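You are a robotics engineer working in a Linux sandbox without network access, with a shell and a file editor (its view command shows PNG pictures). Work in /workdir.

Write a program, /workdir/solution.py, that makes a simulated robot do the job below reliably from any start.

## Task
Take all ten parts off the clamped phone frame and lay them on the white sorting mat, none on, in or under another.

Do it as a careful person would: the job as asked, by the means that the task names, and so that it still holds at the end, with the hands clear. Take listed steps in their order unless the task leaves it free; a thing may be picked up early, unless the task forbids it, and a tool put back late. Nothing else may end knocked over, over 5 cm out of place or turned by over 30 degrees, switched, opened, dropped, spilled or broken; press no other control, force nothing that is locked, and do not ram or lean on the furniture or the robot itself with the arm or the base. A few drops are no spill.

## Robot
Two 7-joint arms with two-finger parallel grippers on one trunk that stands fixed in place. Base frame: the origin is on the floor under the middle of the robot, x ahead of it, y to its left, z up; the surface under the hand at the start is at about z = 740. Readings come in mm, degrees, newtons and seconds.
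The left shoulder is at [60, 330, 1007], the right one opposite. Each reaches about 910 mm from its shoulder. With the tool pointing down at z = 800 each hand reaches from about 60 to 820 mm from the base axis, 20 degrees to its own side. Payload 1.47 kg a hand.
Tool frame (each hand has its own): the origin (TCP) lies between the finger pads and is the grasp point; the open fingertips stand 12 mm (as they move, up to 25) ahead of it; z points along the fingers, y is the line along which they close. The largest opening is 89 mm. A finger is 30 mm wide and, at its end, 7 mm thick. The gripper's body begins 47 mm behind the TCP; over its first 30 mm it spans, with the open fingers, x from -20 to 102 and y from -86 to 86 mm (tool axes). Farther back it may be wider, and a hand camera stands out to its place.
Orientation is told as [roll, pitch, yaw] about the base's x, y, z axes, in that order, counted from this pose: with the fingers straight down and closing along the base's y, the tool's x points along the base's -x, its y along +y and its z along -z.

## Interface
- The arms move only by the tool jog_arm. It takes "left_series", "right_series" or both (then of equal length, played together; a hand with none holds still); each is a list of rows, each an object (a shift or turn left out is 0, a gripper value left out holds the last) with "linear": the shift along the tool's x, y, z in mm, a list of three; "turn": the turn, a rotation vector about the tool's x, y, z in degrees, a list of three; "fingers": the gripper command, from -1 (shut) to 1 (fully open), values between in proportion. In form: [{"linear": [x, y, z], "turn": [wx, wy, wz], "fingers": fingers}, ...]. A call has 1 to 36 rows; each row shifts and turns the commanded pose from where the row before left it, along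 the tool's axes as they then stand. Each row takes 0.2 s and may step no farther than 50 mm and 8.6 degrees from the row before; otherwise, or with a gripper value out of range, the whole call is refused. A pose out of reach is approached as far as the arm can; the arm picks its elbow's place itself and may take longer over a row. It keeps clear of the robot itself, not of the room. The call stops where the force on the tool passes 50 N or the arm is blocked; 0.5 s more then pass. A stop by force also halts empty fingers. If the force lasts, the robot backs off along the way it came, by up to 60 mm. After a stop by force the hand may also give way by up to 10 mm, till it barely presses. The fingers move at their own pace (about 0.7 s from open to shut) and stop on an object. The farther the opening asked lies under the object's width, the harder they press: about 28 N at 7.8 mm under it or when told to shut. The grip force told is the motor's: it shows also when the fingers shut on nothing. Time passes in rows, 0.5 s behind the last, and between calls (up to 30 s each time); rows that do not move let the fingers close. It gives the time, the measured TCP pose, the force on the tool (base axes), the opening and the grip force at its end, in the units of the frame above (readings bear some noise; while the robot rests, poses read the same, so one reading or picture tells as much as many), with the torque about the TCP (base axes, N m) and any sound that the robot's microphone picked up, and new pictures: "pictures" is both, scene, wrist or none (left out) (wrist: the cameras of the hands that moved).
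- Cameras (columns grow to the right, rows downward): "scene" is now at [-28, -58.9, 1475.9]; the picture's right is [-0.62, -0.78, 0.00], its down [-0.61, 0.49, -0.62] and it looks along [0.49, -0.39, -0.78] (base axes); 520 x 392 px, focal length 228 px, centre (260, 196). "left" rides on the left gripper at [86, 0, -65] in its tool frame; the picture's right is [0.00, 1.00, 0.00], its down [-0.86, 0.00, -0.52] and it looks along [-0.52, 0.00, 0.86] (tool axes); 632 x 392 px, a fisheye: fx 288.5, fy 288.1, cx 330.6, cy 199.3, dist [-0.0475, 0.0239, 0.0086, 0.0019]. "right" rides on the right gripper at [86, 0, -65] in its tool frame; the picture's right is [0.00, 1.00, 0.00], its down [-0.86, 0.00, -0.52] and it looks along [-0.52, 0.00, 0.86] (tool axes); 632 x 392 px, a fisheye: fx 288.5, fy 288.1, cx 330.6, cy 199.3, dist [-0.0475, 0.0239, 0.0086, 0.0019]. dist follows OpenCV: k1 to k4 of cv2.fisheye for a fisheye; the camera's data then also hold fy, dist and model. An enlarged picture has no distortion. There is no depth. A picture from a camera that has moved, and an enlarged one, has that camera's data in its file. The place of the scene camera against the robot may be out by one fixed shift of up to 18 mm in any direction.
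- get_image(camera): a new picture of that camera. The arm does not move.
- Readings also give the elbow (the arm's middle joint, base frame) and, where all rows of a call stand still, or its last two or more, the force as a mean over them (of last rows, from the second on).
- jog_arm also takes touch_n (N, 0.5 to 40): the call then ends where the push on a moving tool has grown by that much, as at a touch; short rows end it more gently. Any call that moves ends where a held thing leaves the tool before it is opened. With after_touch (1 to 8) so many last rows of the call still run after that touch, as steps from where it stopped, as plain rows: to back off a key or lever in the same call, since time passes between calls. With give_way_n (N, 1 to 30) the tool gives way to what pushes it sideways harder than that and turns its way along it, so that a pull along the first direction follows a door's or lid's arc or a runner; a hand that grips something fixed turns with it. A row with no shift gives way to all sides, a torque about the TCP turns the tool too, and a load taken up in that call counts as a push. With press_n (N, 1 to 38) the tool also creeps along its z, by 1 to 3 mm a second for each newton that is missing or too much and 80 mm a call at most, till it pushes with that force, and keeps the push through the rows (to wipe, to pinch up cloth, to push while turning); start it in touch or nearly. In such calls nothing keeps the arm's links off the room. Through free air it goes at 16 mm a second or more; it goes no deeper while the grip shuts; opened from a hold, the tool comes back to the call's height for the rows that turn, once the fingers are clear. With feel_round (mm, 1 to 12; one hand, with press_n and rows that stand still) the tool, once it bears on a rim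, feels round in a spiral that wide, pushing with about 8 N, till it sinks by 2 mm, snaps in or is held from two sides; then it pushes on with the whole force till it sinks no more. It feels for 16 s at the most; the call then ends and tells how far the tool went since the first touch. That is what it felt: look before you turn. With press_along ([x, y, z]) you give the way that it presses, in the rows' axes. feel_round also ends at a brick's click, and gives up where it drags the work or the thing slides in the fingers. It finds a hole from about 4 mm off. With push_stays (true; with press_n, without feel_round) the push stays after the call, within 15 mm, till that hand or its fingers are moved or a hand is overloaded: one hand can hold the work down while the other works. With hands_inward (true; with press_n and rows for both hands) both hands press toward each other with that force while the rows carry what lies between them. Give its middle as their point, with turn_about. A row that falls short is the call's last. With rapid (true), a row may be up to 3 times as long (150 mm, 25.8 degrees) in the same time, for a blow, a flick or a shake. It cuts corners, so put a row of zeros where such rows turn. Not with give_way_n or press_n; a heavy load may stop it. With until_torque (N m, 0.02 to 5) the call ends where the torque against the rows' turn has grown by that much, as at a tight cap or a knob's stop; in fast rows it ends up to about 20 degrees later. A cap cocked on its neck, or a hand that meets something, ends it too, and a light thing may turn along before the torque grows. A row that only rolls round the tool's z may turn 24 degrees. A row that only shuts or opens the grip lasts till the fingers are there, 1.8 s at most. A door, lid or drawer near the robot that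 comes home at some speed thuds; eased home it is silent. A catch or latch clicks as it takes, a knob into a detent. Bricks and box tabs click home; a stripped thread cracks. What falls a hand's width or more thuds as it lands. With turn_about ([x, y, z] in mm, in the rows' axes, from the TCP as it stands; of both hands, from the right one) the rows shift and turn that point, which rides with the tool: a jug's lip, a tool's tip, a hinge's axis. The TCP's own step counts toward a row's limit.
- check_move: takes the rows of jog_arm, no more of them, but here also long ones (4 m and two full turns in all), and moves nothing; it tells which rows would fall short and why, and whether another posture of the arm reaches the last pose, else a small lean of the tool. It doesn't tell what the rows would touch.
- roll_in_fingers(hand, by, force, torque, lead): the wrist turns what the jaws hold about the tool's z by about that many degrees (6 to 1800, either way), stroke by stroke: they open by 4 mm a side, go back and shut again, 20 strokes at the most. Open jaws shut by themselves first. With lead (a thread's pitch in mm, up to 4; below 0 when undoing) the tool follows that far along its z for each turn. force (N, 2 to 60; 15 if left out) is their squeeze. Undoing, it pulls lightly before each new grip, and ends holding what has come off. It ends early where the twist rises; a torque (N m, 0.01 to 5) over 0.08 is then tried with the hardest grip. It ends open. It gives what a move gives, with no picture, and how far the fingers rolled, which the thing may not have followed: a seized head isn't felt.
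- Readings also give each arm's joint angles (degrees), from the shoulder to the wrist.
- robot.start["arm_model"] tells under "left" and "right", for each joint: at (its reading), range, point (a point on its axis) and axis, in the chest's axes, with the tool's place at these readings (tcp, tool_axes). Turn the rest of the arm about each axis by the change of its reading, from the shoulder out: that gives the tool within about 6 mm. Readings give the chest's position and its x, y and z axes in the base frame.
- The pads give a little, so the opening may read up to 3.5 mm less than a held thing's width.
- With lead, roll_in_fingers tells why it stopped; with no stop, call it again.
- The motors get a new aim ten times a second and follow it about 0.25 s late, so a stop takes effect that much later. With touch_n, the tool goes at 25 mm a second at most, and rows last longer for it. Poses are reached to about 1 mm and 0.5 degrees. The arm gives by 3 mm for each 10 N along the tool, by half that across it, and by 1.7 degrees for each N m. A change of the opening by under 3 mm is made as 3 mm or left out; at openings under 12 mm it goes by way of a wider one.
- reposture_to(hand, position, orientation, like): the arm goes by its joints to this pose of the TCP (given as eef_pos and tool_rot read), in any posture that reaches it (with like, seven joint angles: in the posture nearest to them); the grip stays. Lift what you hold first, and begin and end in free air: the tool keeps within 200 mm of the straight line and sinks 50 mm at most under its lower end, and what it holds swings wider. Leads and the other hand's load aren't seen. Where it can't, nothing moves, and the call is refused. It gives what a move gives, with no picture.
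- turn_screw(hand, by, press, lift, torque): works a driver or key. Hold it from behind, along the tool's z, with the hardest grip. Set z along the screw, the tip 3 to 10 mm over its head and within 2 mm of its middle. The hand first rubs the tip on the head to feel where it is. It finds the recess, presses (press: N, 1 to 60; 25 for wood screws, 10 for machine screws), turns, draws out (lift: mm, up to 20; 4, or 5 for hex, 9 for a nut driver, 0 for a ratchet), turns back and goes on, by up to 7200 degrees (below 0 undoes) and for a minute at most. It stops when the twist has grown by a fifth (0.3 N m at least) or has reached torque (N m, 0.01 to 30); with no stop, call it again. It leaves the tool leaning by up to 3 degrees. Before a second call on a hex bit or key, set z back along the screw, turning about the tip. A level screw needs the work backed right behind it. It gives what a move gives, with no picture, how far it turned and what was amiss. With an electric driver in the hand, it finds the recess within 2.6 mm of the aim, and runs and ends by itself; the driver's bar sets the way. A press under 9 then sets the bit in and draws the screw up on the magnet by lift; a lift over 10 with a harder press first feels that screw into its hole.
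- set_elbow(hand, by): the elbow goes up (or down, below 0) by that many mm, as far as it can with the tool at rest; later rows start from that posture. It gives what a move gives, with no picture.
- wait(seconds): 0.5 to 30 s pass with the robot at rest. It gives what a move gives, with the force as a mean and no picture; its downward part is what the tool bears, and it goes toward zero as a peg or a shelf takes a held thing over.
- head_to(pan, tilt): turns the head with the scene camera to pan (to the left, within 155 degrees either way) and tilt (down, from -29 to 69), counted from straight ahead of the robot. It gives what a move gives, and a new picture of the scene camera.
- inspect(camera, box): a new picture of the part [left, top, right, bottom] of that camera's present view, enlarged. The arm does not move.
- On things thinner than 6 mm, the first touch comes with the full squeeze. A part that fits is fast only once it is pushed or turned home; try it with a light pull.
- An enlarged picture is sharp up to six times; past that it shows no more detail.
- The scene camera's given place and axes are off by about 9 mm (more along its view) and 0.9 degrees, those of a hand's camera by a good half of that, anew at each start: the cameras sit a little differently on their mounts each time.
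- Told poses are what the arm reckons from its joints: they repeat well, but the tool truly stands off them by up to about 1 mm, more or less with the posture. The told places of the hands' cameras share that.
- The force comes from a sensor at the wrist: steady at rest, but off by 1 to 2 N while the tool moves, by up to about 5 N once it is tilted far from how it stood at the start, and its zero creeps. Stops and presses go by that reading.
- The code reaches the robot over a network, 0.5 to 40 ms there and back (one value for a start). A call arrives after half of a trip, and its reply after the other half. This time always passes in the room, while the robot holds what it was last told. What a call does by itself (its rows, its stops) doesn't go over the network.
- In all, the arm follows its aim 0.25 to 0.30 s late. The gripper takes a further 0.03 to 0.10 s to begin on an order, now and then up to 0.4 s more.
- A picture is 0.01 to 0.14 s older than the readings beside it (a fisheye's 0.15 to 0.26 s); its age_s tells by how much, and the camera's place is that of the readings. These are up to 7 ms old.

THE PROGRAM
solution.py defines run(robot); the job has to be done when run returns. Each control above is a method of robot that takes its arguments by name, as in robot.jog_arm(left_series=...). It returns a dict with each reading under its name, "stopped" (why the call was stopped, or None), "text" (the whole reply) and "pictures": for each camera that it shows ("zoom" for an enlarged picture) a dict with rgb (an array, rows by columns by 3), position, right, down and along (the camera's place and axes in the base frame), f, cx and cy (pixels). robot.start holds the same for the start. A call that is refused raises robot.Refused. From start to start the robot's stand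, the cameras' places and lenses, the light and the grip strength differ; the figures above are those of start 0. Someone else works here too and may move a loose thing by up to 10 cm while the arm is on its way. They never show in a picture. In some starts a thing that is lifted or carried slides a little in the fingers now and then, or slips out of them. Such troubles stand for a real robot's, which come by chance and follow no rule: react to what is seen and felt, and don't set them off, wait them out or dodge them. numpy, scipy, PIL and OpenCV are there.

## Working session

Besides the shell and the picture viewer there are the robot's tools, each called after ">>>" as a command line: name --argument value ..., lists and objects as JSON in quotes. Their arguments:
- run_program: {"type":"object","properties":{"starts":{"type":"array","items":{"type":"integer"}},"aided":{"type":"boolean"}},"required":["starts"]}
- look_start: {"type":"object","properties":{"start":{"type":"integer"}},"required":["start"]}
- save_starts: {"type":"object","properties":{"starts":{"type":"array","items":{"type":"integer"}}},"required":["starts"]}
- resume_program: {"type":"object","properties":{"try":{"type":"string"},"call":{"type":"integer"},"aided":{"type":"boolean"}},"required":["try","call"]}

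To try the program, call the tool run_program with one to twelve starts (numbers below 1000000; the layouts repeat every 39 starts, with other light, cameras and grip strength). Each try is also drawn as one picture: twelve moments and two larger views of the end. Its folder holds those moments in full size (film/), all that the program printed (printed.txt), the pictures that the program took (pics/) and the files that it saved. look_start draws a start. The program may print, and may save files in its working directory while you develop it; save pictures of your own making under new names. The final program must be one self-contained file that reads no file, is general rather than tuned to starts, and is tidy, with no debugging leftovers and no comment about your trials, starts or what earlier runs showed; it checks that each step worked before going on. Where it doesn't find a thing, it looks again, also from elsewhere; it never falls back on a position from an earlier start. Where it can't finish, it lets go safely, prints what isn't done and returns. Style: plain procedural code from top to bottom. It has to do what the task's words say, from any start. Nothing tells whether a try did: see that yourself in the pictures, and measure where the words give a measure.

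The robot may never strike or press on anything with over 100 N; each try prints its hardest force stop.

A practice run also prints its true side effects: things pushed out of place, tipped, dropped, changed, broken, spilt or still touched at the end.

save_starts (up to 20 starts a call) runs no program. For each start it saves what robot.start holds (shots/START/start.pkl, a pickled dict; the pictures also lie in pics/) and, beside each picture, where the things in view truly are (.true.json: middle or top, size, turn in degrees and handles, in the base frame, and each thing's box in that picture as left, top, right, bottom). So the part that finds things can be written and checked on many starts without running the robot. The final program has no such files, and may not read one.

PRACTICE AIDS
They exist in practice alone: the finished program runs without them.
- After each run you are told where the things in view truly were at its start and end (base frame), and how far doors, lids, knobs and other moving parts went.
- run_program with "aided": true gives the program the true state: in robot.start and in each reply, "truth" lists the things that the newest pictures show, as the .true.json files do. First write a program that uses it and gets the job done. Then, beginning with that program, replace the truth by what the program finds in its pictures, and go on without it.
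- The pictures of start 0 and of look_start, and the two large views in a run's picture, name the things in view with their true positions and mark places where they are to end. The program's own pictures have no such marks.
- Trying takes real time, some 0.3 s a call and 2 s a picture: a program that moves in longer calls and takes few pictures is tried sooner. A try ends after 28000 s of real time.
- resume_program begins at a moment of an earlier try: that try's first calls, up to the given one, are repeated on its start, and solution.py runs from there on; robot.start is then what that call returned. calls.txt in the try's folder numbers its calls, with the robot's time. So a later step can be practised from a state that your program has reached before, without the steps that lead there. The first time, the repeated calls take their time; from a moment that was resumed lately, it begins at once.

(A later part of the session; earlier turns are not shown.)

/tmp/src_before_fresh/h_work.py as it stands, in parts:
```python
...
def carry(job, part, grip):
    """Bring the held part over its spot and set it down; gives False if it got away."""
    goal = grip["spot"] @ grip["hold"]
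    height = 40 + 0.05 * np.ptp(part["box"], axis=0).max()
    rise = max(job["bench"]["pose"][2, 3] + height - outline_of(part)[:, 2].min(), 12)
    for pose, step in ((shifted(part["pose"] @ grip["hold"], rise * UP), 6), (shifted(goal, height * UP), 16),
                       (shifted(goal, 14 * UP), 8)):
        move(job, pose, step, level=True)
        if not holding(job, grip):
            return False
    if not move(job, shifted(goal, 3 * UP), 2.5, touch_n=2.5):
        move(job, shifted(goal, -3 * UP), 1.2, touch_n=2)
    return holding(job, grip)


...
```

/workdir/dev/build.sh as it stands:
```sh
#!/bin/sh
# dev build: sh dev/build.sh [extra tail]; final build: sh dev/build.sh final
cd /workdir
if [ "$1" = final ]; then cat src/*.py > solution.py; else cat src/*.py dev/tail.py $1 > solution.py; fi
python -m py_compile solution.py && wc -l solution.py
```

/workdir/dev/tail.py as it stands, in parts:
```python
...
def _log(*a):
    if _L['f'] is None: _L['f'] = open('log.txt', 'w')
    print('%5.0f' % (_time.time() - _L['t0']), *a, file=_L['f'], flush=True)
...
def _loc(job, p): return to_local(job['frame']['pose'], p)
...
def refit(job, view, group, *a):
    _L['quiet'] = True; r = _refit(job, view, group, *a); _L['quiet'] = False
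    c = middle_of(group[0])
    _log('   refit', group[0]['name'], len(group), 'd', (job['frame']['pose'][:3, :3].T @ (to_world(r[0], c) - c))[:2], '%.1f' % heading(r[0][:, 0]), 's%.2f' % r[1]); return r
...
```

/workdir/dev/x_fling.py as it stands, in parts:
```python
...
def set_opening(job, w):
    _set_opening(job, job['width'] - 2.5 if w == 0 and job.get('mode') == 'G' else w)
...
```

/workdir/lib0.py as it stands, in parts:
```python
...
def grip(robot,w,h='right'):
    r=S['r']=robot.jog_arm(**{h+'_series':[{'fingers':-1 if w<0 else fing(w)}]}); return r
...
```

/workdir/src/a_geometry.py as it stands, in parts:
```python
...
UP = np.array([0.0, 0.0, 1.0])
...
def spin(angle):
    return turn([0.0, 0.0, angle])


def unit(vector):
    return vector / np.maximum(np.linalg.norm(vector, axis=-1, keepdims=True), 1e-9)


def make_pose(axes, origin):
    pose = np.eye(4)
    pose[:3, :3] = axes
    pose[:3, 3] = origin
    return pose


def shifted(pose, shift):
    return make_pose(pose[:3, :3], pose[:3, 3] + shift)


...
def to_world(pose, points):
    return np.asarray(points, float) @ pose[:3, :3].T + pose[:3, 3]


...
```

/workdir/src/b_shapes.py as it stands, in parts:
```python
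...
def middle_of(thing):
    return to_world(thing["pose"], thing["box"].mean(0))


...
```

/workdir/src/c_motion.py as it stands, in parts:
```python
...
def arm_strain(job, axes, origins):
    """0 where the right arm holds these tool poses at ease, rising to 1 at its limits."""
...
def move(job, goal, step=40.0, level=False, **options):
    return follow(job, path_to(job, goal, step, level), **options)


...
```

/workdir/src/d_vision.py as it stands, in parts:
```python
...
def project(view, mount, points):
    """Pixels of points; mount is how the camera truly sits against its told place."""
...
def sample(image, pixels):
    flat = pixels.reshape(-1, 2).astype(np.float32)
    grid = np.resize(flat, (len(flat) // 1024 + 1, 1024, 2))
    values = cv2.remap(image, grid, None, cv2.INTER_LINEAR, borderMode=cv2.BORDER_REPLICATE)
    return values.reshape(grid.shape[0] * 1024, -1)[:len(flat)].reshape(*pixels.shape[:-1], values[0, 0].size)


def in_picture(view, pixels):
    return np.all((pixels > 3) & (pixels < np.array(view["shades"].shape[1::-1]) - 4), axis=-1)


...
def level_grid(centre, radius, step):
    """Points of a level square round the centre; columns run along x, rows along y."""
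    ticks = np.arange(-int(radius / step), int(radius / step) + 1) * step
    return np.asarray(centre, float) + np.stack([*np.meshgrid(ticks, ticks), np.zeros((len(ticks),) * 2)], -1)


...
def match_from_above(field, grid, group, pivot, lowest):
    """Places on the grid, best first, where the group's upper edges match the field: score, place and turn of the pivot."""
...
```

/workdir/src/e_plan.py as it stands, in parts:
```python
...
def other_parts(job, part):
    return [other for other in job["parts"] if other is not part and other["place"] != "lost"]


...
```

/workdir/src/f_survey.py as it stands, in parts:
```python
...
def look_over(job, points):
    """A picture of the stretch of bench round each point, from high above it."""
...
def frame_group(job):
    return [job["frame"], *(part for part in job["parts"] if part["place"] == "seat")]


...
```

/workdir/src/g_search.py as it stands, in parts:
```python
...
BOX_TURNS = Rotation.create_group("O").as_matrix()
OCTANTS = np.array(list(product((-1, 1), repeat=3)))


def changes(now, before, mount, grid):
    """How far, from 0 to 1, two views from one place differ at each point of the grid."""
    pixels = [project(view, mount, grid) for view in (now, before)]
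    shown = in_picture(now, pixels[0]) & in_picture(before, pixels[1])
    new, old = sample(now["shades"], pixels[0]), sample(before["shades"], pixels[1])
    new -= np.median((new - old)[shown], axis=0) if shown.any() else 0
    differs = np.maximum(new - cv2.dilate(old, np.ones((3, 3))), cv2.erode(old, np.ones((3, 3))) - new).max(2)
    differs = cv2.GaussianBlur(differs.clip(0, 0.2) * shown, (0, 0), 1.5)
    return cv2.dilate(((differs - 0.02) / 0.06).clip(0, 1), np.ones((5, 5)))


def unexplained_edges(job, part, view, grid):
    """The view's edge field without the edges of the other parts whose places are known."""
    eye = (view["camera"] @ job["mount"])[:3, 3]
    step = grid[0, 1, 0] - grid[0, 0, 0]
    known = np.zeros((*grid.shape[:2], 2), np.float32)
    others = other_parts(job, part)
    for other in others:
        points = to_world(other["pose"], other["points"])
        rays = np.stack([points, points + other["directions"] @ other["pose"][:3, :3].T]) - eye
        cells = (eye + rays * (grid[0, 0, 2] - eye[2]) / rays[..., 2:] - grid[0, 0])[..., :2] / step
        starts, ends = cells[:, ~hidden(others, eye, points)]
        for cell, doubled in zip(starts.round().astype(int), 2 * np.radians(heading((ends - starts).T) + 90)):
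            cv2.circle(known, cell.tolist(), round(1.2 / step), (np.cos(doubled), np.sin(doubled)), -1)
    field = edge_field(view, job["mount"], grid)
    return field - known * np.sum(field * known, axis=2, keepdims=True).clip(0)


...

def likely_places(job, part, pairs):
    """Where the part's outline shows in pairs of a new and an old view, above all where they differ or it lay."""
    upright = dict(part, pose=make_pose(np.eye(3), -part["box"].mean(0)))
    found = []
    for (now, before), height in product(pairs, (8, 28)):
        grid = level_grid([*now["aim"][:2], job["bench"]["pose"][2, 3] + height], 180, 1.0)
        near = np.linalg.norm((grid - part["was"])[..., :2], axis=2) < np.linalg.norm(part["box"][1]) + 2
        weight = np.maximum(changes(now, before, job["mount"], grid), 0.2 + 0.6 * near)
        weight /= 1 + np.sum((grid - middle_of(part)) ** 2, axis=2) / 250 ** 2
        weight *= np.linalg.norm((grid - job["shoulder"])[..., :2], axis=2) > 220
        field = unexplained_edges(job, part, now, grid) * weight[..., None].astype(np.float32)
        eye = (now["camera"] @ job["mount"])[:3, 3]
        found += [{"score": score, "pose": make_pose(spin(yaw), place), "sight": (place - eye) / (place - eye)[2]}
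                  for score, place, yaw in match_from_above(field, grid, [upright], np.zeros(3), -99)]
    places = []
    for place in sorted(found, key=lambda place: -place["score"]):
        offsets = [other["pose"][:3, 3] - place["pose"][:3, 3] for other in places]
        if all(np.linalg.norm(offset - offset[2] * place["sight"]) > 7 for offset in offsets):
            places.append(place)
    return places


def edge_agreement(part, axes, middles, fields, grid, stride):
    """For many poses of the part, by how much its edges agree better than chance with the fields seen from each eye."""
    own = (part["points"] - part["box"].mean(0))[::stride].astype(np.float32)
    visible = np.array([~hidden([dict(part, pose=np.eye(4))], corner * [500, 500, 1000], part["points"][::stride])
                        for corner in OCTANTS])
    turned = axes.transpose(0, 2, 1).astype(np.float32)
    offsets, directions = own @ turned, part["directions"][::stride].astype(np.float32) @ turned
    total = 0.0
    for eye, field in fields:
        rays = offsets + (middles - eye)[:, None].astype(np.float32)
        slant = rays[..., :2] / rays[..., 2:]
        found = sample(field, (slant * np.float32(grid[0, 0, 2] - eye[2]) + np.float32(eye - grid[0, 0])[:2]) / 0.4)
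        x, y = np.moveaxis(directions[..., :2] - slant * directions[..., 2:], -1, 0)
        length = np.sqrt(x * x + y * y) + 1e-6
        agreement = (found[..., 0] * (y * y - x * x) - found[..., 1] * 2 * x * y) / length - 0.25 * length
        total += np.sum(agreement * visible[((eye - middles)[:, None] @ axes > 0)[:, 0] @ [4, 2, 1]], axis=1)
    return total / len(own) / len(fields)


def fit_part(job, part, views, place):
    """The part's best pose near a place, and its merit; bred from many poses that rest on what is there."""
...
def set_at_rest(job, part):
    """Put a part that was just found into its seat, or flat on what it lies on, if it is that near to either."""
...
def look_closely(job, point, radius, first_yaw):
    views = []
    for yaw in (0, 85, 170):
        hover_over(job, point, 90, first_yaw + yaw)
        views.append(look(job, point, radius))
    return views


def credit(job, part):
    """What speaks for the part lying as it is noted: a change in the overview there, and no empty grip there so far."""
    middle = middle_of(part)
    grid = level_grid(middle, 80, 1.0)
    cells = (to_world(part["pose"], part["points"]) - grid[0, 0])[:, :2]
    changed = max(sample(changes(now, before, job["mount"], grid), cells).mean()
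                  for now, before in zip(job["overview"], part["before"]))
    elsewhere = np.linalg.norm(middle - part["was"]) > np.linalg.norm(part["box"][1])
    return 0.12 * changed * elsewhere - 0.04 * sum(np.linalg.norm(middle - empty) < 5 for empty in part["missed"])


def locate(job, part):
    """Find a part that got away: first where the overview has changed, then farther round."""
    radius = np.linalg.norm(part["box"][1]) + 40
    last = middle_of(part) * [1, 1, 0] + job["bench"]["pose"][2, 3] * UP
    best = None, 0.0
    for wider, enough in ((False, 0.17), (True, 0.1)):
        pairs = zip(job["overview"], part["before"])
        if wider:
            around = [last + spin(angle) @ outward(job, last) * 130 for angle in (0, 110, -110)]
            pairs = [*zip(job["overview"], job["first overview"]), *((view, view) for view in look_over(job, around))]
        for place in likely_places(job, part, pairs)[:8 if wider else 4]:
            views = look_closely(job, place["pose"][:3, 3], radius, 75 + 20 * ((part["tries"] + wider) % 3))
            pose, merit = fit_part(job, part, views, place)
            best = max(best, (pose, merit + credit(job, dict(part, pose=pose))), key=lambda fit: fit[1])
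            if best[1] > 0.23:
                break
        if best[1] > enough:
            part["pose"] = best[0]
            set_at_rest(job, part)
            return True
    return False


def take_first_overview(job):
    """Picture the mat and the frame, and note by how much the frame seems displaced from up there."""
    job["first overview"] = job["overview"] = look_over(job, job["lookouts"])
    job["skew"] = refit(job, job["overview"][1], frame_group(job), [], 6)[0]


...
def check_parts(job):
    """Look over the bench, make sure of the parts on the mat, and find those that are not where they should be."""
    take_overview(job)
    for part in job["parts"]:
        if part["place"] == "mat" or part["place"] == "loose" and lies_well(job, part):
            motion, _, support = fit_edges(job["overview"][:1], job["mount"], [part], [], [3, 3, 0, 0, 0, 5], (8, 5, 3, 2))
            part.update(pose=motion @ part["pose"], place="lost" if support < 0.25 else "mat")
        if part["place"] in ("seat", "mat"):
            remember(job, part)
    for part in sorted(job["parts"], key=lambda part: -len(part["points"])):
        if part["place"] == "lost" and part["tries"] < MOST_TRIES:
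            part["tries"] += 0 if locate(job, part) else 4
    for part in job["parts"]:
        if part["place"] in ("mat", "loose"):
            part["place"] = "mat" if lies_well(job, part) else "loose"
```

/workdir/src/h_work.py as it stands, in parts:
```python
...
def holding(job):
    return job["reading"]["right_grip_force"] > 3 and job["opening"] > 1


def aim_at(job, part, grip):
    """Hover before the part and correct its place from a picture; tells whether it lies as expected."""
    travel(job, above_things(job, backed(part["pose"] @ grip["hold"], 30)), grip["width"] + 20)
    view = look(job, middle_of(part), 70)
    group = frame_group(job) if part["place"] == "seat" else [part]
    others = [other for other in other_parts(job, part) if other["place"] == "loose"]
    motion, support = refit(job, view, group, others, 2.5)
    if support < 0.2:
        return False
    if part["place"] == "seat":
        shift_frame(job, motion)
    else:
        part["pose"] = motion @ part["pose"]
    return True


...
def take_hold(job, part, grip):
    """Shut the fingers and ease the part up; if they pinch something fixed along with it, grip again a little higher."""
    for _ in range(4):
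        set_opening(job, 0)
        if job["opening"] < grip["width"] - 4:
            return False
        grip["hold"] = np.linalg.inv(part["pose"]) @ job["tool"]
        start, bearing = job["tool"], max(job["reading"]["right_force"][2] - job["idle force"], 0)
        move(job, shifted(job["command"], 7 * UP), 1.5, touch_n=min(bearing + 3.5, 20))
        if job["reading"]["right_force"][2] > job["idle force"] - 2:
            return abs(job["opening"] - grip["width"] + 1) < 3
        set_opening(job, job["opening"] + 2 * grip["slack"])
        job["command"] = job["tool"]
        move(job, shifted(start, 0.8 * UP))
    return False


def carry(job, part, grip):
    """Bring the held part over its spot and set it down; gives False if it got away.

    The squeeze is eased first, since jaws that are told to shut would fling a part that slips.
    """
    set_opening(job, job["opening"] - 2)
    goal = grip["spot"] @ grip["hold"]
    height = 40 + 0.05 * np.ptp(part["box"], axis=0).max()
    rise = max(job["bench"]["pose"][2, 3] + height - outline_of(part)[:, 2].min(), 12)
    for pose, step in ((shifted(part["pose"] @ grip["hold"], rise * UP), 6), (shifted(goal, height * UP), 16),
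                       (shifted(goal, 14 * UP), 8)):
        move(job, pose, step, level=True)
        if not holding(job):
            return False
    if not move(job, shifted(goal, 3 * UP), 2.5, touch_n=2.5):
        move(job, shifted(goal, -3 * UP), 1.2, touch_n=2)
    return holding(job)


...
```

```bash
cd /workdir && cp -r src /tmp/src_before_044 && python - <<'E'
import re
p='src/g_search.py'; s=open(p).read()
a=s.index('def changes('); b=s.index('def unexplained_edges')
s=s[:a]+'''def changes(job, earlier, grid):
    """How far, from 0 to 1, the overview differs from an earlier one at each point of the grid."""
    result = np.full(grid.shape[:2], -1.0)
    for now, before in zip(job["overview"], earlier):
        pixels = [project(view, job["mount"], grid) for view in (now, before)]
        shown = in_picture(now, pixels[0]) & in_picture(before, pixels[1])
        new, old = sample(now["shades"], pixels[0]), sample(before["shades"], pixels[1])
        new -= np.median((new - old)[shown], axis=0) if shown.any() else 0
        differs = np.maximum(new - cv2.dilate(old, np.ones((3, 3))), cv2.erode(old, np.ones((3, 3))) - new).max(2)
        differs = cv2.GaussianBlur(differs.clip(0, 0.2) * shown, (0, 0), 1.5)
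        differs = cv2.dilate(((differs - 0.02) / 0.06).clip(0, 1), np.ones((5, 5)))
        result[shown] = np.maximum(result, differs)[shown]
    return np.where(result < 0, UNDECIDED, result)


'''+s[b:]
s=s.replace('''OCTANTS = np.array(list(product((-1, 1), repeat=3)))
''','''OCTANTS = np.array(list(product((-1, 1), repeat=3)))
UNDECIDED = 0.65
''')
a=s.index('def likely_places('); b=s.index('def edge_agreement')
s=s[:a]+'''def likely_places(job, part, views, earlier, tried):
    """New places where the part's outline shows in the views, above all where it lay or the overview has changed."""
    upright = dict(part, pose=make_pose(np.eye(3), -part["box"].mean(0)))
    found = []
    for view, height in product(views, (8, 28)):
        grid = level_grid([*view["aim"][:2], job["bench"]["pose"][2, 3] + height], 180, 1.0)
        was, last, shoulder, *lookouts = (np.linalg.norm((grid - point)[..., :2], axis=2)
                                          for point in (part["was"], middle_of(part), job["shoulder"], *job["lookouts"]))
        weight = np.maximum(changes(job, earlier, grid), 0.2 + 0.6 * (was < np.linalg.norm(part["box"][1]) + 2))
        weight *= (shoulder > 220) * (np.minimum(*lookouts) < 320) / (1 + (last / 250) ** 2)
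        field = unexplained_edges(job, part, view, grid) * weight[..., None].astype(np.float32)
        eye = (view["camera"] @ job["mount"])[:3, 3]
        found += [{"score": score, "pose": make_pose(spin(yaw), place), "sight": (place - eye) / (place - eye)[2]}
                  for score, place, yaw in match_from_above(field, grid, [upright], np.zeros(3), -99)]
    places = []
    for place in sorted(found, key=lambda place: -place["score"]):
        offsets = [other["pose"][:3, 3] - place["pose"][:3, 3] for other in tried + places]
        if all(np.linalg.norm(offset - offset[2] * place["sight"]) > 7 for offset in offsets):
            places.append(place)
    return places


'''+s[b:]
a=s.index('def credit('); b=s.index('def take_first_overview')
s=s[:a]+'''def credit(job, part):
    """What speaks for the part lying as it is noted: a change in the overview there, and no empty grip there so far."""
    middle, changed = middle_of(part), UNDECIDED
    if np.linalg.norm(middle - part["was"]) > np.linalg.norm(part["box"][1]):
        grid = level_grid(middle, 80, 1.0)
        cells = (to_world(part["pose"], part["points"]) - grid[0, 0])[:, :2]
        changed = sample(changes(job, part["before"], grid), cells).mean()
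    return 0.18 * changed - 0.06 - 0.04 * sum(np.linalg.norm(middle - empty) < 5 for empty in part["missed"])


def searches(job, part):
    """The views to search, lot by lot, each lot with an overview to compare: the mat and frame, then the bench round them."""
    yield job["overview"], part["before"]
    yield job["overview"], job["first overview"]
    around = [centre + 160 * spin(angle) @ unit(centre - other)
              for centre, other in (job["lookouts"], job["lookouts"][::-1]) for angle in (0, 100, -100)]
    for point in sorted(around, key=lambda point: np.linalg.norm(point - middle_of(part))):
        yield look_over(job, [point]), part["before"]


def locate(job, part):
    """Find a part that got away, by a close look at each likely place till one is convincing; else take the best."""
    radius = np.linalg.norm(part["box"][1]) + 40
    tried, best = [], (None, 0.0)
    for place in (place for lot in searches(job, part) for place in likely_places(job, part, *lot, tried)[:4]):
        tried.append(place)
        views = look_closely(job, place["pose"][:3, 3], radius, 75 + 20 * (part["tries"] % 3))
        pose, merit = fit_part(job, part, views, place)
        best = max(best, (pose, merit + credit(job, dict(part, pose=pose))), key=lambda fit: fit[1])
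        if best[1] > (0.23 if len(tried) < 4 else 0.2):
            break
    if best[1] > 0.1:
        part["pose"] = best[0]
        set_at_rest(job, part)
    return best[1] > 0.1


'''+s[b:]
open(p,'w').write(s)

p='src/h_work.py'; s=open(p).read()
s=s.replace('''    """Bring the held part over its spot and set it down; gives False if it got away.

    The squeeze is eased first, since jaws that are told to shut would fling a part that slips.
    """
    set_opening(job, job["opening"] - 2)
''','''    """Bring the held part over its spot and set it down; gives False if it got away."""
''')
s=s.replace('''    """Shut the fingers and ease the part up; if they pinch something fixed along with it, grip again a little higher."""
    for _ in range(4):
        set_opening(job, 0)
        if job["opening"] < grip["width"] - 4:
            return False
''','''    """Shut the fingers and ease the part up; if they pinch something fixed along with it, grip again a little higher.

    A tiny part is first tried with a light grip, since jaws that are told to shut would fling it if it slipped.
    """
    lightly = np.ptp(part["box"], axis=0).max() < 15 and not part["failed"]
    for _ in range(4):
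        set_opening(job, grip["width"] - 2.5 if lightly else 0)
        if job["opening"] < grip["width"] - 4 or not holding(job):
            return False
''')
s=s.replace('''            return abs(job["opening"] - grip["width"] + 1) < 3
''','''            return holding(job) and abs(job["opening"] - grip["width"] + 1) < 3
''')
open(p,'w').write(s)
E
grep -h "HELD G" runs/043*/log.txt | awk '{print $4,$5}' | sort | uniq -c | sort -k2 | awk '{printf "%s:%s:%s ",$2,$3,$1}'; echo; grep -h SLIP runs/043*/log.txt | cut -c1-140
```

```text
earpi:15.6:1 earpi:16.2:1 earpi:16.3:1 earpi:16.4:1 earpi:16.5:1 earpi:16.6:1 earpi:18.3:1 earpi:18.6:1 earpi:18.7:1 earpi:19.3:1 large:15.1:1 large:16.4:1 large:16.7:2 large:16.8:1 large:16.9:1 large:17.0:1 large:17.1:1 large:17.3:1 large:18.6:1 small:18.4:1 small:18.8:1 small:19.0:1 small:19.1:2 small:19.2:1 small:19.3:2 small:19.4:1 small:19.5:1 vibra:18.1:1 vibra:18.5:1 vibra:19.3:1 vibra:19.6:2 vibra:19.9:1 
  163 SLIP G vibra way [ 341. -111.   40.] [array([326., -90.,   2.])]
  241 SLIP E vibra ease [328. -92.  44.] [array([323., -92.,   2.])]
  921 SLIP G vibra rise [73.  4. 45.] [array([323., -92.,   2.])]
 1099 SLIP G vibra rise [ 63. -33.  45.] [array([323., -92.,   2.])]
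 1438 SLIP G vibra rise [ 85. -19.  45.] [array([323., -92.,   2.])]
 3565 SLIP F earpi down [ 404. -111.    4.] [array([ 404., -109.,    2.])]
  237 SLIP G large way [ 192. -110.   41.] []
  725 SLIP G vibra way [ 401. -109.   41.] []
 1218 SLIP G vibra rise [  6. -36.  46.] [array([579., -47.,   5.])]
 1663 SLIP G vibra rise [11. -5. 45.] []
 2287 SLIP G vibra rise [  9. -36.  46.] [array([579., -47.,   5.])]
 3302 SLIP G small way [ 275. -110.   40.] [array([ 298., -122.,    3.])]
 3745 SLIP G vibra rise [97.  1. 45.] [array([579., -47.,   5.])]
 4442 SLIP G vibra rise [10. -5. 45.] [array([579., -47.,   5.])]
```

```bash
cd /workdir && cat > dev/x_far.py <<'E'


# ---- dev: let go of the small parts far off, and tell the program that they slipped on the way
_carry = carry
_FAR = {'vibration motor': (570, -40), 'small camera': (200, 210), 'earpiece': (-230, 60), 'large camera': (330, 200)}
def carry(job, part, grip):
    if part.get('drops') or part['name'] not in _FAR: return _carry(job, part, grip)
    part['drops'] = 1
    goal = grip["spot"] @ grip["hold"]; start = part['pose'] @ grip['hold']
    move(job, shifted(start, 25 * UP), 8)
    over = shifted(goal, 42 * UP); move(job, over, 16, level=True)
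    far = to_world(job['frame']['pose'], [*_FAR[part['name']], 0]); shift = (far - over[:3, 3]) * [1, 1, 0]
    for s in (1, 0.9, 0.8, 0.7, 0.6):
        if arm_strain(job, over[:3, :3], over[:3, 3] + shift * s)[0] < 0.9: break
    move(job, shifted(over, shift * s), 20); move(job, shifted(over, shift * s - 25 * UP), 10)
    set_opening(job, grip['width'] + 12)
    _log('  LET GO', part['name'], _loc(job, job['tool'][:3, 3]))
    move(job, shifted(over, shift * s + 10 * UP), 20); move(job, over, 30)
    return False
E
sh dev/build.sh dev/x_far.py
```

```text
1433 solution.py
```

>>> run_program --starts '[0,5]' --aided true

```text
start 0: the program ran to its end; ended at 2977 s after 1660 calls; force stops 0; side effects: none; picture: runs/044_start0/film.png
truly, at the start (base frame, mm): white sorting mat top [414.0, -550.0, 740.0], turned 90.0 degrees; blue charging board middle [436.0, -188.0, 764.0], turned -90.0 degrees; vibration motor middle [402.0, -188.0, 764.0], turned -90.0 degrees; green main board middle [429.0, -286.0, 764.0], turned -90.0 degrees; earpiece middle [429.0, -317.0, 764.0], turned -90.0 degrees; small camera module middle [408.0, -317.0, 765.0], turned -90.0 degrees; large camera module middle [451.0, -317.0, 765.0], turned -90.0 degrees; black pouch battery middle [429.0, -233.0, 764.0], turned -90.0 degrees; orange ribbon connector middle [422.0, -239.0, 768.0], turned -90.0 degrees; loudspeaker module middle [445.0, -188.0, 768.0], turned -90.0 degrees; antenna cover middle [446.0, -286.0, 768.0], turned -90.0 degrees; clamped phone frame middle [429.0, -250.0, 755.0], turned -90.0 degrees; blue work board middle [424.0, -250.0, 743.0], turned -90.0 degrees
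truly, at the end (base frame, mm): white sorting mat top [414.0, -550.0, 740.0], turned 90.0 degrees; blue charging board middle [376.0, -518.0, 741.0], turned -91.0 degrees; vibration motor middle [415.0, -613.0, 742.0], turned 11.0 degrees; green main board middle [343.0, -572.0, 741.0], turned -90.0 degrees; earpiece middle [318.0, -523.0, 746.0], turned 90.0 degrees; small camera module middle [511.0, -620.0, 744.0], turned 90.0 degrees; large camera module middle [407.0, -573.0, 744.0], turned 90.0 degrees; black pouch battery middle [475.0, -569.0, 743.0], turned 101.0 degrees; orange ribbon connector middle [464.0, -652.0, 742.0], turned -180.0 degrees; loudspeaker module middle [319.0, -645.0, 742.0], turned 180.0 degrees; antenna cover middle [367.0, -636.0, 742.0], turned 90.0 degrees; clamped phone frame middle [427.0, -249.0, 755.0], turned -89.0 degrees; blue work board middle [424.0, -250.0, 743.0], turned -90.0 degrees
All ten parts lie apart on the mat.
TRUE 10 seen; off: []
carry:batte locate:batte+ locate:vibra+ aim_at:vibra locate:vibra+ aim_at:vibra locate:vibra+ aim_at:vibra locate:vibra+ aim_at:vibra locate:vibra+ aim_at:vibra locate:vibra+ aim_at:vibra locate:vibra+ locate:large+ locate:small+ locate:earpi+ 2528s

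start 5: the program ran to its end; ended at 2037 s after 1164 calls; force stops 0; side effects: none; picture: runs/044_start5/film.png
truly, at the start (base frame, mm): white sorting mat top [464.0, -600.0, 740.0], turned 90.0 degrees; blue charging board middle [486.0, -238.0, 764.0], turned -90.0 degrees; vibration motor middle [452.0, -238.0, 764.0], turned -90.0 degrees; green main board middle [479.0, -336.0, 764.0], turned -90.0 degrees; earpiece middle [479.0, -367.0, 764.0], turned -90.0 degrees; small camera module middle [458.0, -367.0, 765.0], turned -90.0 degrees; large camera module middle [501.0, -367.0, 765.0], turned -90.0 degrees; black pouch battery middle [479.0, -283.0, 764.0], turned -90.0 degrees; orange ribbon connector middle [472.0, -289.0, 768.0], turned -90.0 degrees; loudspeaker module middle [495.0, -238.0, 768.0], turned -90.0 degrees; antenna cover middle [496.0, -336.0, 768.0], turned -90.0 degrees; clamped phone frame middle [479.0, -300.0, 755.0], turned -90.0 degrees; blue work board middle [474.0, -300.0, 743.0], turned -90.0 degrees
truly, at the end (base frame, mm): white sorting mat top [464.0, -600.0, 740.0], turned 90.0 degrees; blue charging board middle [545.0, -575.0, 741.0], turned -90.0 degrees; vibration motor middle [368.0, -599.0, 742.0], turned -58.0 degrees; green main board middle [417.0, -638.0, 741.0], turned -91.0 degrees; earpiece middle [408.0, -590.0, 742.0], turned 90.0 degrees; small camera module middle [361.0, -646.0, 744.0], turned 90.0 degrees; large camera module middle [465.0, -590.0, 744.0], turned -90.0 degrees; black pouch battery middle [536.0, -638.0, 743.0], turned 90.0 degrees; orange ribbon connector middle [512.0, -702.0, 742.0], turned 180.0 degrees; loudspeaker module middle [367.0, -694.0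, 742.0], turned -180.0 degrees; antenna cover middle [416.0, -694.0, 742.0], turned 180.0 degrees; clamped phone frame middle [475.0, -300.0, 755.0], turned -90.0 degrees; blue work board middle [474.0, -300.0, 743.0], turned -90.0 degrees
All ten parts lie apart on the mat.
TRUE 10 seen; off: []
locate:vibra+ locate:large+ locate:small+ locate:earpi+ 1740s
```

```bash
cd /workdir && grep -h "FIT\|False\|LET GO\|locate\|refit vib" runs/044_start0/log.txt | cut -c1-118 | sed 's/vibration //; s/score //; s/merit //; s/  */ /g' | awk '/FIT/{n++; if ($0 ~ /0\.[1-9][0-9][+-]/ || n<3) print; next} {print}' | head -70
```

```text
 203 carry battery False
 231 FIT battery 0.58 0.39+0.12 at [319.7 44.3 2.7] up [ 0.01 -0.01 1. ] yaw -170 v 21
 231 locate battery True
 295 LET GO motor [569.85 -39.58 45.3 ]
 320 FIT motor 0.11 0.04-0.06 at [ 169.2 -137.6 3.1] up [ 0.05 -0.89 0.46] yaw 111 v 30
 430 FIT motor 0.20 0.25+0.06 at [570.7 -46.9 2.9] up [ 0.09 -0.08 0.99] yaw -94 v 55
 430 locate motor True
 441 refit motor 1 d [-0.39 0.05] 0.0 s0.12
 441 aim_at motor False
 464 FIT motor 0.05 0.10+0.05 at [ 279.7 -196.4 3.5] up [-0.11 -0.94 -0.32] yaw -2 v 61
 578 FIT motor 0.35 0.21+0.06 at [570.5 -46.9 2.5] up [-0. -0.08 1. ] yaw -90 v 86
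 578 locate motor True
 587 refit motor 1 d [-0.01 -1.1 ] -0.0 s0.15
 587 aim_at motor False
 722 FIT motor 0.34 0.22+0.06 at [570.4 -46.5 3.2] up [ 0.06 -0.06 1. ] yaw -116 v 117
 722 locate motor True
 735 refit motor 1 d [0.36 0.45] 0.0 s0.12
 735 aim_at motor False
 812 FIT motor 0.12 0.12-0.06 at [ 344.2 -110.5 3.5] up [-0.14 -0.94 -0.32] yaw -93 v 135
 870 FIT motor 0.34 0.21+0.06 at [571.1 -46.7 3.3] up [-0.03 -0.05 1. ] yaw -3 v 148
 870 locate motor True
 881 refit motor 1 d [0.11 0.11] 0.0 s0.13
 881 aim_at motor False
 1016 FIT motor 0.33 0.21+0.06 at [570.4 -46.9 2.8] up [ 0.04 -0.06 1. ] yaw -89 v 179
 1016 locate motor True
 1027 refit motor 1 d [0. 0.13] -0.0 s0.15
 1027 aim_at motor False
 1151 FIT motor 0.35 0.22+0.06 at [570.5 -46.3 3.1] up [-0.07 -0.05 1. ] yaw -17 v 210
 1151 locate motor True
 1162 refit motor 1 d [ 0.16 -0.07] -0.0 s0.17
 1162 aim_at motor False
 1237 FIT motor 0.13 0.12-0.06 at [ 344.4 -109.9 4.5] up [-0.3 0.91 -0.29] yaw 97 v 228
 1292 FIT motor 0.34 0.26+0.06 at [570.8 -46.7 3. ] up [ 0.09 -0.01 1. ] yaw -111 v 241
 1292 locate motor True
 1301 refit motor 1 d [0. 0.12] 0.0 s0.20
 1350 LET GO large camera [330.42 200.35 45.2 ]
 1598 FIT large camera 0.13 0.29+0.06 at [330.4 200.2 4.6] up [-0.01 -0. 1. ] yaw -0 v 301
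 1598 locate large camera True
 1658 LET GO small camera [200.03 209.65 45.2 ]
 1961 FIT small camera 0.04 0.16+0.06 at [211.7 212. 5. ] up [ 1. -0.06 0. ] yaw -22 v 377
 1961 locate small camera True
 2022 LET GO earpiece [-229.73 60.32 44.1 ]
 2455 FIT earpiece 0.08 0.21+0.12 at [-153.4 39.6 7.5] up [-0.01 -1. -0.01] yaw -0 v 482
 2455 locate earpiece True
```

```bash
cd /workdir && grep -h "FIT\|False\|LET GO\|locate\|refit vib" runs/044_start5/log.txt | cut -c1-118 | sed 's/vibration //; s/score //; s/merit //; s/  */ /g' | awk '/FIT/{n++; if ($0 ~ /0\.[1-9][0-9][+-]/ || n<3) print; next} {print}' | head -40; grep -c FIT runs/044_start5/log.txt; grep -B12 -A3 "carry battery False" runs/044_start0/log.txt | cut -c1-200
```

```text
 284 LET GO motor [569.86 -39.51 45.5 ]
 309 FIT motor 0.09 0.03+0.07 at [ 0.5 -4.8 26.3] up [-0.07 -1. 0.06] yaw -90 v 27
 322 FIT motor 0.08 0.00-0.01 at [14.7 27.7 26.5] up [-0. -1. 0.1] yaw 89 v 30
 349 FIT motor 0.08 0.14+0.04 at [33.1 39.4 25.2] up [0.03 1. 0.05] yaw -7 v 36
 366 FIT motor 0.33 0.11-0.06 at [96. 0.7 24.7] up [0.3 0.75 0.59] yaw -77 v 39
 481 FIT motor 0.15 0.32+0.06 at [569.9 -47.3 1.9] up [-0. -0.01 1. ] yaw 148 v 65
 481 locate motor True
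 496 refit motor 1 d [-0.07 0.64] -0.0 s0.56
 544 LET GO large camera [330.46 199.77 44.8 ]
 741 FIT large camera 0.17 0.23+0.06 at [333.3 203.2 4.3] up [-0.02 -0. 1. ] yaw 0 v 112
 741 locate large camera True
 806 LET GO small camera [200.15 210.46 45.1 ]
 1223 locate small camera True
 1283 LET GO earpiece [-230.19 59.54 42.7 ]
 1675 FIT earpiece 0.05 0.22+0.06 at [-223.7 59.1 2.8] up [0.04 0.01 1. ] yaw -180 v 313
 1675 locate earpiece True
85
  187    refit frame 8 d [-0.5  -0.34] 0.1 s0.46
  187   aim_at battery True
  188    open 68.0 -> 68.9 grip 0.0 F [0.4, 0.1, 0.2] tcp [-9.41  1.65 80.  ]
  189    jog t185 n3 t6.0 tcp [-20.31   1.6   54.2 ] miss [ 0.25 -1.6   0.27] low 30.8 w68.9 g0 F [0.2, -0.2, 0.1] q [  21    4  -13  147   43   34 -119] el 1296 
  189    jog t186 n1  tcp [-20.83   0.21  54.1 ] miss [-0.07 -1.04  0.12] low 30.7 w68.9 g0 F [0.2, 0.1, 0.0] q [  21    3  -13  147   43   34 -119] el 1296 
  191    jog t188 n9 t1.5 tcp [-23.33  -0.26  47.9 ] miss [-0.05 -0.27  2.16] low 24.5 w68.9 g0 F [-0.2, 0.0, 0.9] q [  21    4  -12  147   44   34 -121] el 1294 STOP 9 force on the tool changed by as
  191   lower_fingers battery True
  193    open 0 -> 62.0 grip 28.1 F [-1.0, -0.1, 3.2] tcp [-23.03   0.04  49.4 ]
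  195    jog t191 n5 t6.7 tcp [-22.93   0.04  50.4 ] miss [ 2.06 -0.29 -4.02] low 25.6 w62.0 g28 F [0.1, 0.0, 1.1] q [  21    4  -12  147   44   34 -120] el 1296 STOP 4 force on the tool changed by as
  195   take_hold battery True
  196    jog t192 n4  tcp [-23.04  -0.86  70.2 ] miss [ 0.25  0.9  -0.65] low 45.4 w62.0 g28 F [0.2, -0.1, -0.4] q [  21    0  -13  148   39   36 -116] el 1300 
  203    jog t198 n26  tcp [345.14  54.44  71.2 ] miss [ 0.85 -0.86  0.67] low 42.8 w0.0 g19 F [0.2, -0.7, 0.3] q [  8  19 -36 130 -20  26  82] el 1270 STOP 26 held thing left the tool; the comm
  203   carry battery False
  203    open 69.0 -> 69.3 grip 0.1 F [0.1, -0.5, 0.1] tcp [345.04  54.34  71.  ]
  204    jog t200 n1  tcp [341.24  54.2   79.8 ] miss [ 0.43 -0.25 -0.04] low 56.6 w69.3 g0 F [-0.1, -0.6, 0.3] q [ 10  17 -36 130 -21  28  83] el 1274 
  205    jog t203 n9 o88.9 tcp [298.88 -16.13 200.2 ] miss [0.24 0.36 0.2 ] low 187.6 w88.9 g0 F [0.1, -0.6, -0.2] q [  3 -10 -34 131  -7  58   5] el 1303 
```

```bash
cd /workdir && cat runs/0{27,29,33,35,42,44}_*/log.txt | grep "^ *[0-9]* *fit " | grep -v "fit frame\|fit mat\|fit board\|fit fingers" | awk '{s=substr($NF,2); k=$3; if(!(k in mn)||s<mn[k])mn[k]=s; n[k]++; if(s<0.35)lo[k]++; if(s<0.25)ll[k]++} END{for(k in n)print k,n[k],mn[k],lo[k]+0,ll[k]+0}'; grep "fit small camera\|fit large camera" runs/033_start43/log.txt | awk '{printf "%s:%s ",$3,$NF}'; echo;  cat runs/0{27,29,33,35,42,43,44}_*/log.txt | grep "refit" | grep -v "refit frame" | awk '{s=substr($NF,2); if (s<0.3) printf "%s:%s ",$3,s}'
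```

```text
battery 281 0.31 1 0
small 125 0.34 1 0
loudspeaker 422 0.58 0 0
earpiece 93 0.57 0 0
large 178 0.02 1 1
main 237 0.37 0 0
charging 46 0.47 0 0
antenna 330 0.51 0 0
ribbon 387 0.56 0 0
vibration 201 0.00 31 1
large:s0.57 large:s0.57 large:s0.57 large:s0.60 large:s0.58 large:s0.58 large:s0.55 large:s0.59 large:s0.59 large:s0.58 
vibration:0.24 vibration:0.15 vibration:0.18 vibration:0.20 vibration:0.12 vibration:0.15 vibration:0.12 vibration:0.13 vibration:0.15 vibration:0.17 vibration:0.20 
```

```bash
cd /workdir && cat runs/0{27,29,33,35,42,44}_*/log.txt | grep "^ *[0-9]* *fit vibra" | awk '{print substr($NF,2)}' | sort -n | head -12 | tr '\n' ' '; echo; cat runs/0{37,38}_*/log.txt | grep "^ *[0-9]* *fit " | grep -v "fit frame\|fit mat\|fit board\|fit fingers" | awk '{s=substr($NF,2); if (s<0.35) printf "%s:%s ",$3,s}'; echo; cat runs/0{37,38}_*/log.txt | grep "refit" | grep -v "refit frame" | awk '{s=substr($NF,2); printf "%s:%s ",$3,s}'
```

```text
0.00 0.29 0.30 0.30 0.31 0.31 0.31 0.31 0.31 0.31 0.31 0.31 
loudspeaker:0.06 ribbon:0.04 antenna:0.07 antenna:0.05 small:0.34 loudspeaker:0.02 ribbon:0.02 antenna:0.02 antenna:0.17 loudspeaker:0.07 ribbon:0.05 antenna:0.06 antenna:0.05 small:0.00 loudspeaker:0.03 ribbon:0.03 antenna:0.02 antenna:0.12 
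battery:0.63 antenna:0.75 antenna:0.64 antenna:0.57 antenna:0.72 battery:0.68 antenna:0.56 antenna:0.70 battery:0.66 antenna:0.59 small:0.64 battery:0.80 vibration:0.46 vibration:0.61 vibration:0.35 small:0.25 small:0.25 small:0.20 small:0.20 small:0.20 small:0.20 small:0.22 small:0.38 small:0.22 
```

```bash
cd /workdir && python - <<'E'
p='src/h_work.py'; s=open(p).read()
s=s.replace('''    group = frame_group(job) if part["place"] == "seat" else [part]
    others = [other for other in other_parts(job, part) if other["place"] == "loose"]
    motion, support = refit(job, view, group, others, 2.5)
    if support < 0.2:
        return False
    if part["place"] == "seat":
''','''    seated = part["place"] == "seat"
    others = [other for other in other_parts(job, part) if other["place"] == "loose"]
    motion, support = refit(job, view, frame_group(job) if seated else [part], others, 2.5)
    if support < (0.2 if seated else 0.1):
        return False
    if seated:
''')
open(p,'w').write(s)
p='src/g_search.py'; s=open(p).read()
s=s.replace('"lost" if support < 0.25 else "mat"','"lost" if support < 0.22 else "mat"')
open(p,'w').write(s)
E
sh dev/build.sh dev/x_drop.py
```

```text
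1438 solution.py
```

>>> run_program --starts '[8,43,45,47]' --aided true

```text
start 8: the program ran to its end; ended at 814 s after 485 calls; force stops 0; side effects: none; picture: runs/045_start8/film.png
truly, at the start (base frame, mm): white sorting mat top [514.0, -550.0, 740.0], turned 90.0 degrees; blue charging board middle [536.0, -188.0, 764.0], turned -90.0 degrees; vibration motor middle [502.0, -188.0, 764.0], turned -90.0 degrees; green main board middle [529.0, -286.0, 764.0], turned -90.0 degrees; earpiece middle [529.0, -317.0, 764.0], turned -90.0 degrees; small camera module middle [508.0, -317.0, 765.0], turned -90.0 degrees; large camera module middle [551.0, -317.0, 765.0], turned -90.0 degrees; black pouch battery middle [529.0, -233.0, 764.0], turned -90.0 degrees; orange ribbon connector middle [522.0, -239.0, 768.0], turned -90.0 degrees; loudspeaker module middle [545.0, -188.0, 768.0], turned -90.0 degrees; antenna cover middle [546.0, -286.0, 768.0], turned -90.0 degrees; clamped phone frame middle [529.0, -250.0, 755.0], turned -90.0 degrees; blue work board middle [524.0, -250.0, 743.0], turned -90.0 degrees
truly, at the end (base frame, mm): white sorting mat top [514.0, -550.0, 740.0], turned 90.0 degrees; blue charging board middle [554.0, -557.0, 741.0], turned -90.0 degrees; vibration motor middle [514.0, -614.0, 742.0], turned -138.0 degrees; green main board middle [442.0, -606.0, 741.0], turned -90.0 degrees; earpiece middle [484.0, -490.0, 744.0], turned 87.0 degrees; small camera module middle [506.0, -582.0, 744.0], turned -177.0 degrees; large camera module middle [609.0, -573.0, 746.0], turned 90.0 degrees; black pouch battery middle [586.0, -629.0, 743.0], turned 90.0 degrees; orange ribbon connector middle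 [465.0, -654.0, 742.0], turned 180.0 degrees; loudspeaker module middle [453.0, -533.0, 742.0], turned -148.0 degrees; antenna cover middle [572.0, -466.0, 742.0], turned -131.0 degrees; clamped phone frame middle [523.0, -252.0, 755.0], turned -89.0 degrees; blue work board middle [524.0, -250.0, 743.0], turned -90.0 degrees
All ten parts lie apart on the mat.
TRUE 10 seen; off: []
locate:louds+ locate:ribbo+ locate:anten+ locate:batte+ locate:main + locate:vibra+ locate:large+ locate:small+ locate:earpi+ locate:charg+ 853s

start 43: the program ran to its end; ended at 6204 s after 3407 calls; force stops 0; side effects: none; picture: runs/045_start43/film.png
truly, at the start (base frame, mm): white sorting mat top [858.0, -132.0, 740.0], turned 135.0 degrees; blue charging board middle [618.0, 140.0, 764.0], turned -45.0 degrees; vibration motor middle [594.0, 116.0, 764.0], turned -45.0 degrees; green main board middle [682.0, 66.0, 764.0], turned -45.0 degrees; earpiece middle [704.0, 44.0, 764.0], turned -45.0 degrees; large camera module middle [720.0, 59.0, 765.0], turned -45.0 degrees; black pouch battery middle [645.0, 103.0, 764.0], turned -45.0 degrees; orange ribbon connector middle [644.0, 94.0, 768.0], turned -45.0 degrees; loudspeaker module middle [624.0, 146.0, 768.0], turned -45.0 degrees; antenna cover middle [694.0, 78.0, 768.0], turned -45.0 degrees; clamped phone frame middle [657.0, 91.0, 755.0], turned -45.0 degrees; blue work board middle [653.0, 88.0, 743.0], turned -45.0 degrees
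truly, at the end (base frame, mm): white sorting mat top [858.0, -132.0, 740.0], turned 135.0 degrees; blue charging board middle [604.0, 123.0, 764.0], turned -42.0 degrees; vibration motor middle [737.0, -109.0, 742.0], turned 91.0 degrees; green main board middle [762.0, -158.0, 741.0], turned -135.0 degrees; earpiece middle [790.0, -88.0, 742.0], turned -54.0 degrees; small camera module middle [818.0, -180.0, 743.0], turned 39.0 degrees; large camera module middle [813.0, -221.0, 744.0], turned 45.0 degrees; black pouch battery middle [852.0, -112.0, 743.0], turned 0.0 degrees; orange ribbon connector middle [781.0, -112.0, 742.0], turned -48.0 degrees; loudspeaker module middle [623.0, 119.0, 766.0], turned 138.0 degrees; antenna cover middle [851.0, -249.0, 742.0], turned 45.0 degrees; clamped phone frame middle [646.0, 77.0, 755.0], turned -42.0 degrees; blue work board middle [652.0, 87.0, 743.0], turned -45.0 degrees
Not laid on the mat: ribbon connector, charging board
TRUE 10 seen; off: ['blue charging board', 'loudspeaker module']
locate:louds+ locate:anten+ locate:vibra+ locate:large+ locate:small+ take_hold:louds locate:louds+ take_hold:louds locate:louds+ lower_fingers:ribbo locate:ribbo+ locate:ribbo+ locate:earpi+ take_hold:ribbo locate:ribbo+ locate:batte+ locate:main + lower_fingers:charg locate:charg+ lower_fingers:charg locate:charg+ lower_fingers:charg locate:charg+ lower_fingers:charg locate:charg slide locate:ribbo+ locate:charg+ lower_fingers:charg locate:charg+ lower_fingers:charg locate:charg slide locate:ribbo+ slide locate:ribbo+ slide locate:ribbo+ carry:ribbo 5128s

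start 45: the program ran to its end; ended at 1397 s after 816 calls; force stops 0; side effects: none; picture: runs/045_start45/film.png
truly, at the start (base frame, mm): white sorting mat top [788.0, -132.0, 740.0], turned 135.0 degrees; blue charging board middle [547.0, 140.0, 764.0], turned -45.0 degrees; green main board middle [612.0, 66.0, 764.0], turned -45.0 degrees; large camera module middle [649.0, 59.0, 765.0], turned -45.0 degrees; black pouch battery middle [574.0, 103.0, 764.0], turned -45.0 degrees; orange ribbon connector middle [573.0, 94.0, 768.0], turned -45.0 degrees; loudspeaker module middle [554.0, 146.0, 768.0], turned -45.0 degrees; antenna cover middle [624.0, 78.0, 768.0], turned -45.0 degrees; clamped phone frame middle [586.0, 91.0, 755.0], turned -45.0 degrees; blue work board middle [583.0, 88.0, 743.0], turned -45.0 degrees
truly, at the end (base frame, mm): 
All ten parts lie apart on the mat.
no truth
locate:louds+ locate:ribbo+ carry:ribbo locate:ribbo+ locate:anten+ locate:batte+ locate:main + locate:vibra+ locate:large+ locate:small+ locate:earpi+ locate:charg+ 1321s

start 47: the program ran to its end; ended at 714 s after 420 calls; force stops 0; side effects: none; picture: runs/045_start47/film.png
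truly, at the start (base frame, mm): white sorting mat top [514.0, -550.0, 740.0], turned 90.0 degrees; blue charging board middle [536.0, -188.0, 764.0], turned -90.0 degrees; vibration motor middle [502.0, -188.0, 764.0], turned -90.0 degrees; green main board middle [529.0, -286.0, 764.0], turned -90.0 degrees; earpiece middle [529.0, -317.0, 764.0], turned -90.0 degrees; small camera module middle [508.0, -317.0, 765.0], turned -90.0 degrees; large camera module middle [551.0, -317.0, 765.0], turned -90.0 degrees; black pouch battery middle [529.0, -233.0, 764.0], turned -90.0 degrees; orange ribbon connector middle [522.0, -239.0, 768.0], turned -90.0 degrees; loudspeaker module middle [545.0, -188.0, 768.0], turned -90.0 degrees; antenna cover middle [546.0, -286.0, 768.0], turned -90.0 degrees; clamped phone frame middle [529.0, -250.0, 755.0], turned -90.0 degrees; blue work board middle [524.0, -250.0, 743.0], turned -90.0 degrees
truly, at the end (base frame, mm): 
All ten parts lie apart on the mat.
no truth
locate:louds+ locate:ribbo+ locate:anten+ locate:batte+ locate:main + locate:vibra+ locate:large+ locate:small+ locate:earpi+ locate:charg+ 765s
```

```bash
cd /workdir && grep -h "PLAN\|FIT\|False\|LET GO\|locate\|SLIDE" runs/045_start43/log.txt | cut -c1-112 | sed 's/vibration //; s/score //; s/merit //; s/ connector//; s/  */ /g' | awk '/FIT/{ if ($0 ~ /0\.[1-9][0-9][+-]/) print; next} /PLAN/{print $1,$2,$3,$4,$5,$6; next} {print}' | head -75
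```

```text
89 PLAN loudspeaker seat m5.7 ov4.0
 102 LET GO loudspeaker u -32
 126 FIT loudspeaker 0.19 0.10+0.06 at [-54.7 12.2 28.7] up [-0.06 -0.04 -1. ] yaw 2 v 12
 543 locate loudspeaker True
544 PLAN antenna cover seat m4.2
 563 LET GO antenna cover u 137
 592 FIT antenna cover 0.52 0.26+0.12 at [126.8 -15.3 8.3] up [-0.04 0. 1. ] yaw 0 v 105
 592 locate antenna cover True
592 PLAN antenna cover loose m4.2
633 PLAN motor seat m3.3 ov2.9
 656 LET GO motor u 199
 681 FIT motor 0.46 0.18+0.12 at [197.8 -85.3 2.2] up [-0.01 -0.04 1. ] yaw 5 v 114
 681 locate motor True
682 PLAN large camera seat m2.9
 698 LET GO large camera u 122
 721 FIT large camera 0.34 0.26+0.12 at [153.6 7.2 3.8] up [-0. -0.01 1. ] yaw -3 v 120
 721 locate large camera True
722 PLAN large camera loose m5.7
751 PLAN small camera seat m3.6
 769 LET GO small camera u 278
 793 FIT small camera 0.28 0.16+0.12 at [272.8 -54.2 6.1] up [0.1 0.15 0.98] yaw -111 v 129
 793 locate small camera True
794 PLAN loudspeaker loose m4.9 ov3.8
 804 take_hold loudspeaker False
 1132 FIT loudspeaker 0.06 0.14+0.12 at [240.8 -51.6 11.3] up [0.93 0.25 0.28] yaw -135 v 208
 1132 locate loudspeaker True
1133 PLAN loudspeaker loose m6.2 ov5.0
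 1141 take_hold loudspeaker False
 1528 locate loudspeaker True
1530 PLAN ribbon seat m3.3 ov3.1
 1540 lower_fingers ribbon False
 1566 FIT ribbon 0.13 0.16+0.06 at [-10.4 -38.8 20.6] up [ 0. 0.99 -0.13] yaw 180 v 
 1578 FIT ribbon 0.13 0.13+0.06 at [-18.9 -38.7 26.4] up [-0. 1. -0.03] yaw 180 v 
 1603 FIT ribbon 0.11 0.11+0.06 at [ -9.1 -38.5 27.2] up [-0. 1. 0.01] yaw 180 v 
 1603 locate ribbon True
1605 PLAN ribbon loose m3.7 ov4.8
 1620 LET GO ribbon u 206
 1656 FIT ribbon 0.12 0.11+0.06 at [ 29.3 -39.7 21. ] up [-0.01 -1. -0.05] yaw -0 v 3
 1668 FIT ribbon 0.12 0.11+0.06 at [ 16.6 -38.4 27.7] up [-0.01 1. 0.04] yaw 0 v 34
 1680 FIT ribbon 0.11 0.17+0.12 at [ 9.4 39.3 23.3] up [-0.02 1. -0.09] yaw -0 v 343
 1680 locate ribbon True
1683 PLAN small camera loose m4.4
1713 PLAN earpiece seat m3.6 ov5.0
 1729 LET GO earpiece u 247
 1748 FIT earpiece 0.40 0.27+0.12 at [220.8 -30.7 2.8] up [-0.03 -0. 1. ] yaw -10 v 352
 1748 locate earpiece True
1752 PLAN ribbon loose m1.0 ov3.3
 1764 take_hold ribbon False
 1790 FIT ribbon 0.19 0.14+0.12 at [-1.1 55. 19. ] up [-0.04 1. -0.05] yaw 180 v 358
 1790 locate ribbon True
1792 PLAN battery seat m2.2 ov3.2
 1808 LET GO battery u 93
 1832 FIT battery 0.47 0.31+0.12 at [87.5 -6.7 26.2] up [-0.11 0.05 0.99] yaw 27 v 364
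 1832 locate battery True
1834 PLAN battery loose m4.7 ov5.0
1860 PLAN main board seat m3.7
 1872 LET GO main board u 88
 1902 FIT main board 0.31 0.22+0.12 at [ 75.4 -21.8 25.6] up [-0. -0. 1.] yaw -17 v 373
 1902 locate main board True
1903 PLAN main board loose m4.1
1931 PLAN charging board seat m0.9
 1942 lower_fingers charging board False
 1970 FIT charging board 0.20 0.12+0.02 at [-62.2 7.1 24.5] up [ 0. -0.01 1. ] yaw 1 v 382
 1995 FIT charging board 0.18 0.12+0.02 at [-62.3 6.7 24.2] up [ 0.02 -0.01 1. ] yaw 0 v 388
 2308 locate charging board True
2309 PLAN charging board seat m0.7
 2319 lower_fingers charging board False
 2346 FIT charging board 0.23 0.16-0.02 at [-62.9 7.2 23.9] up [ 0.02 -0.02 1. ] yaw 1 v 463
 2649 locate charging board True
2650 PLAN charging board loose m-9.1
 2662 lower_fingers charging board False
 2696 FIT charging board 0.24 0.12-0.06 at [-62.4 7.5 25.2] up [0.04 0.02 1. ] yaw 1 v 532
 2960 locate charging board True
2961 PLAN charging board loose m2.7
 2970 lower_fingers charging board False
```

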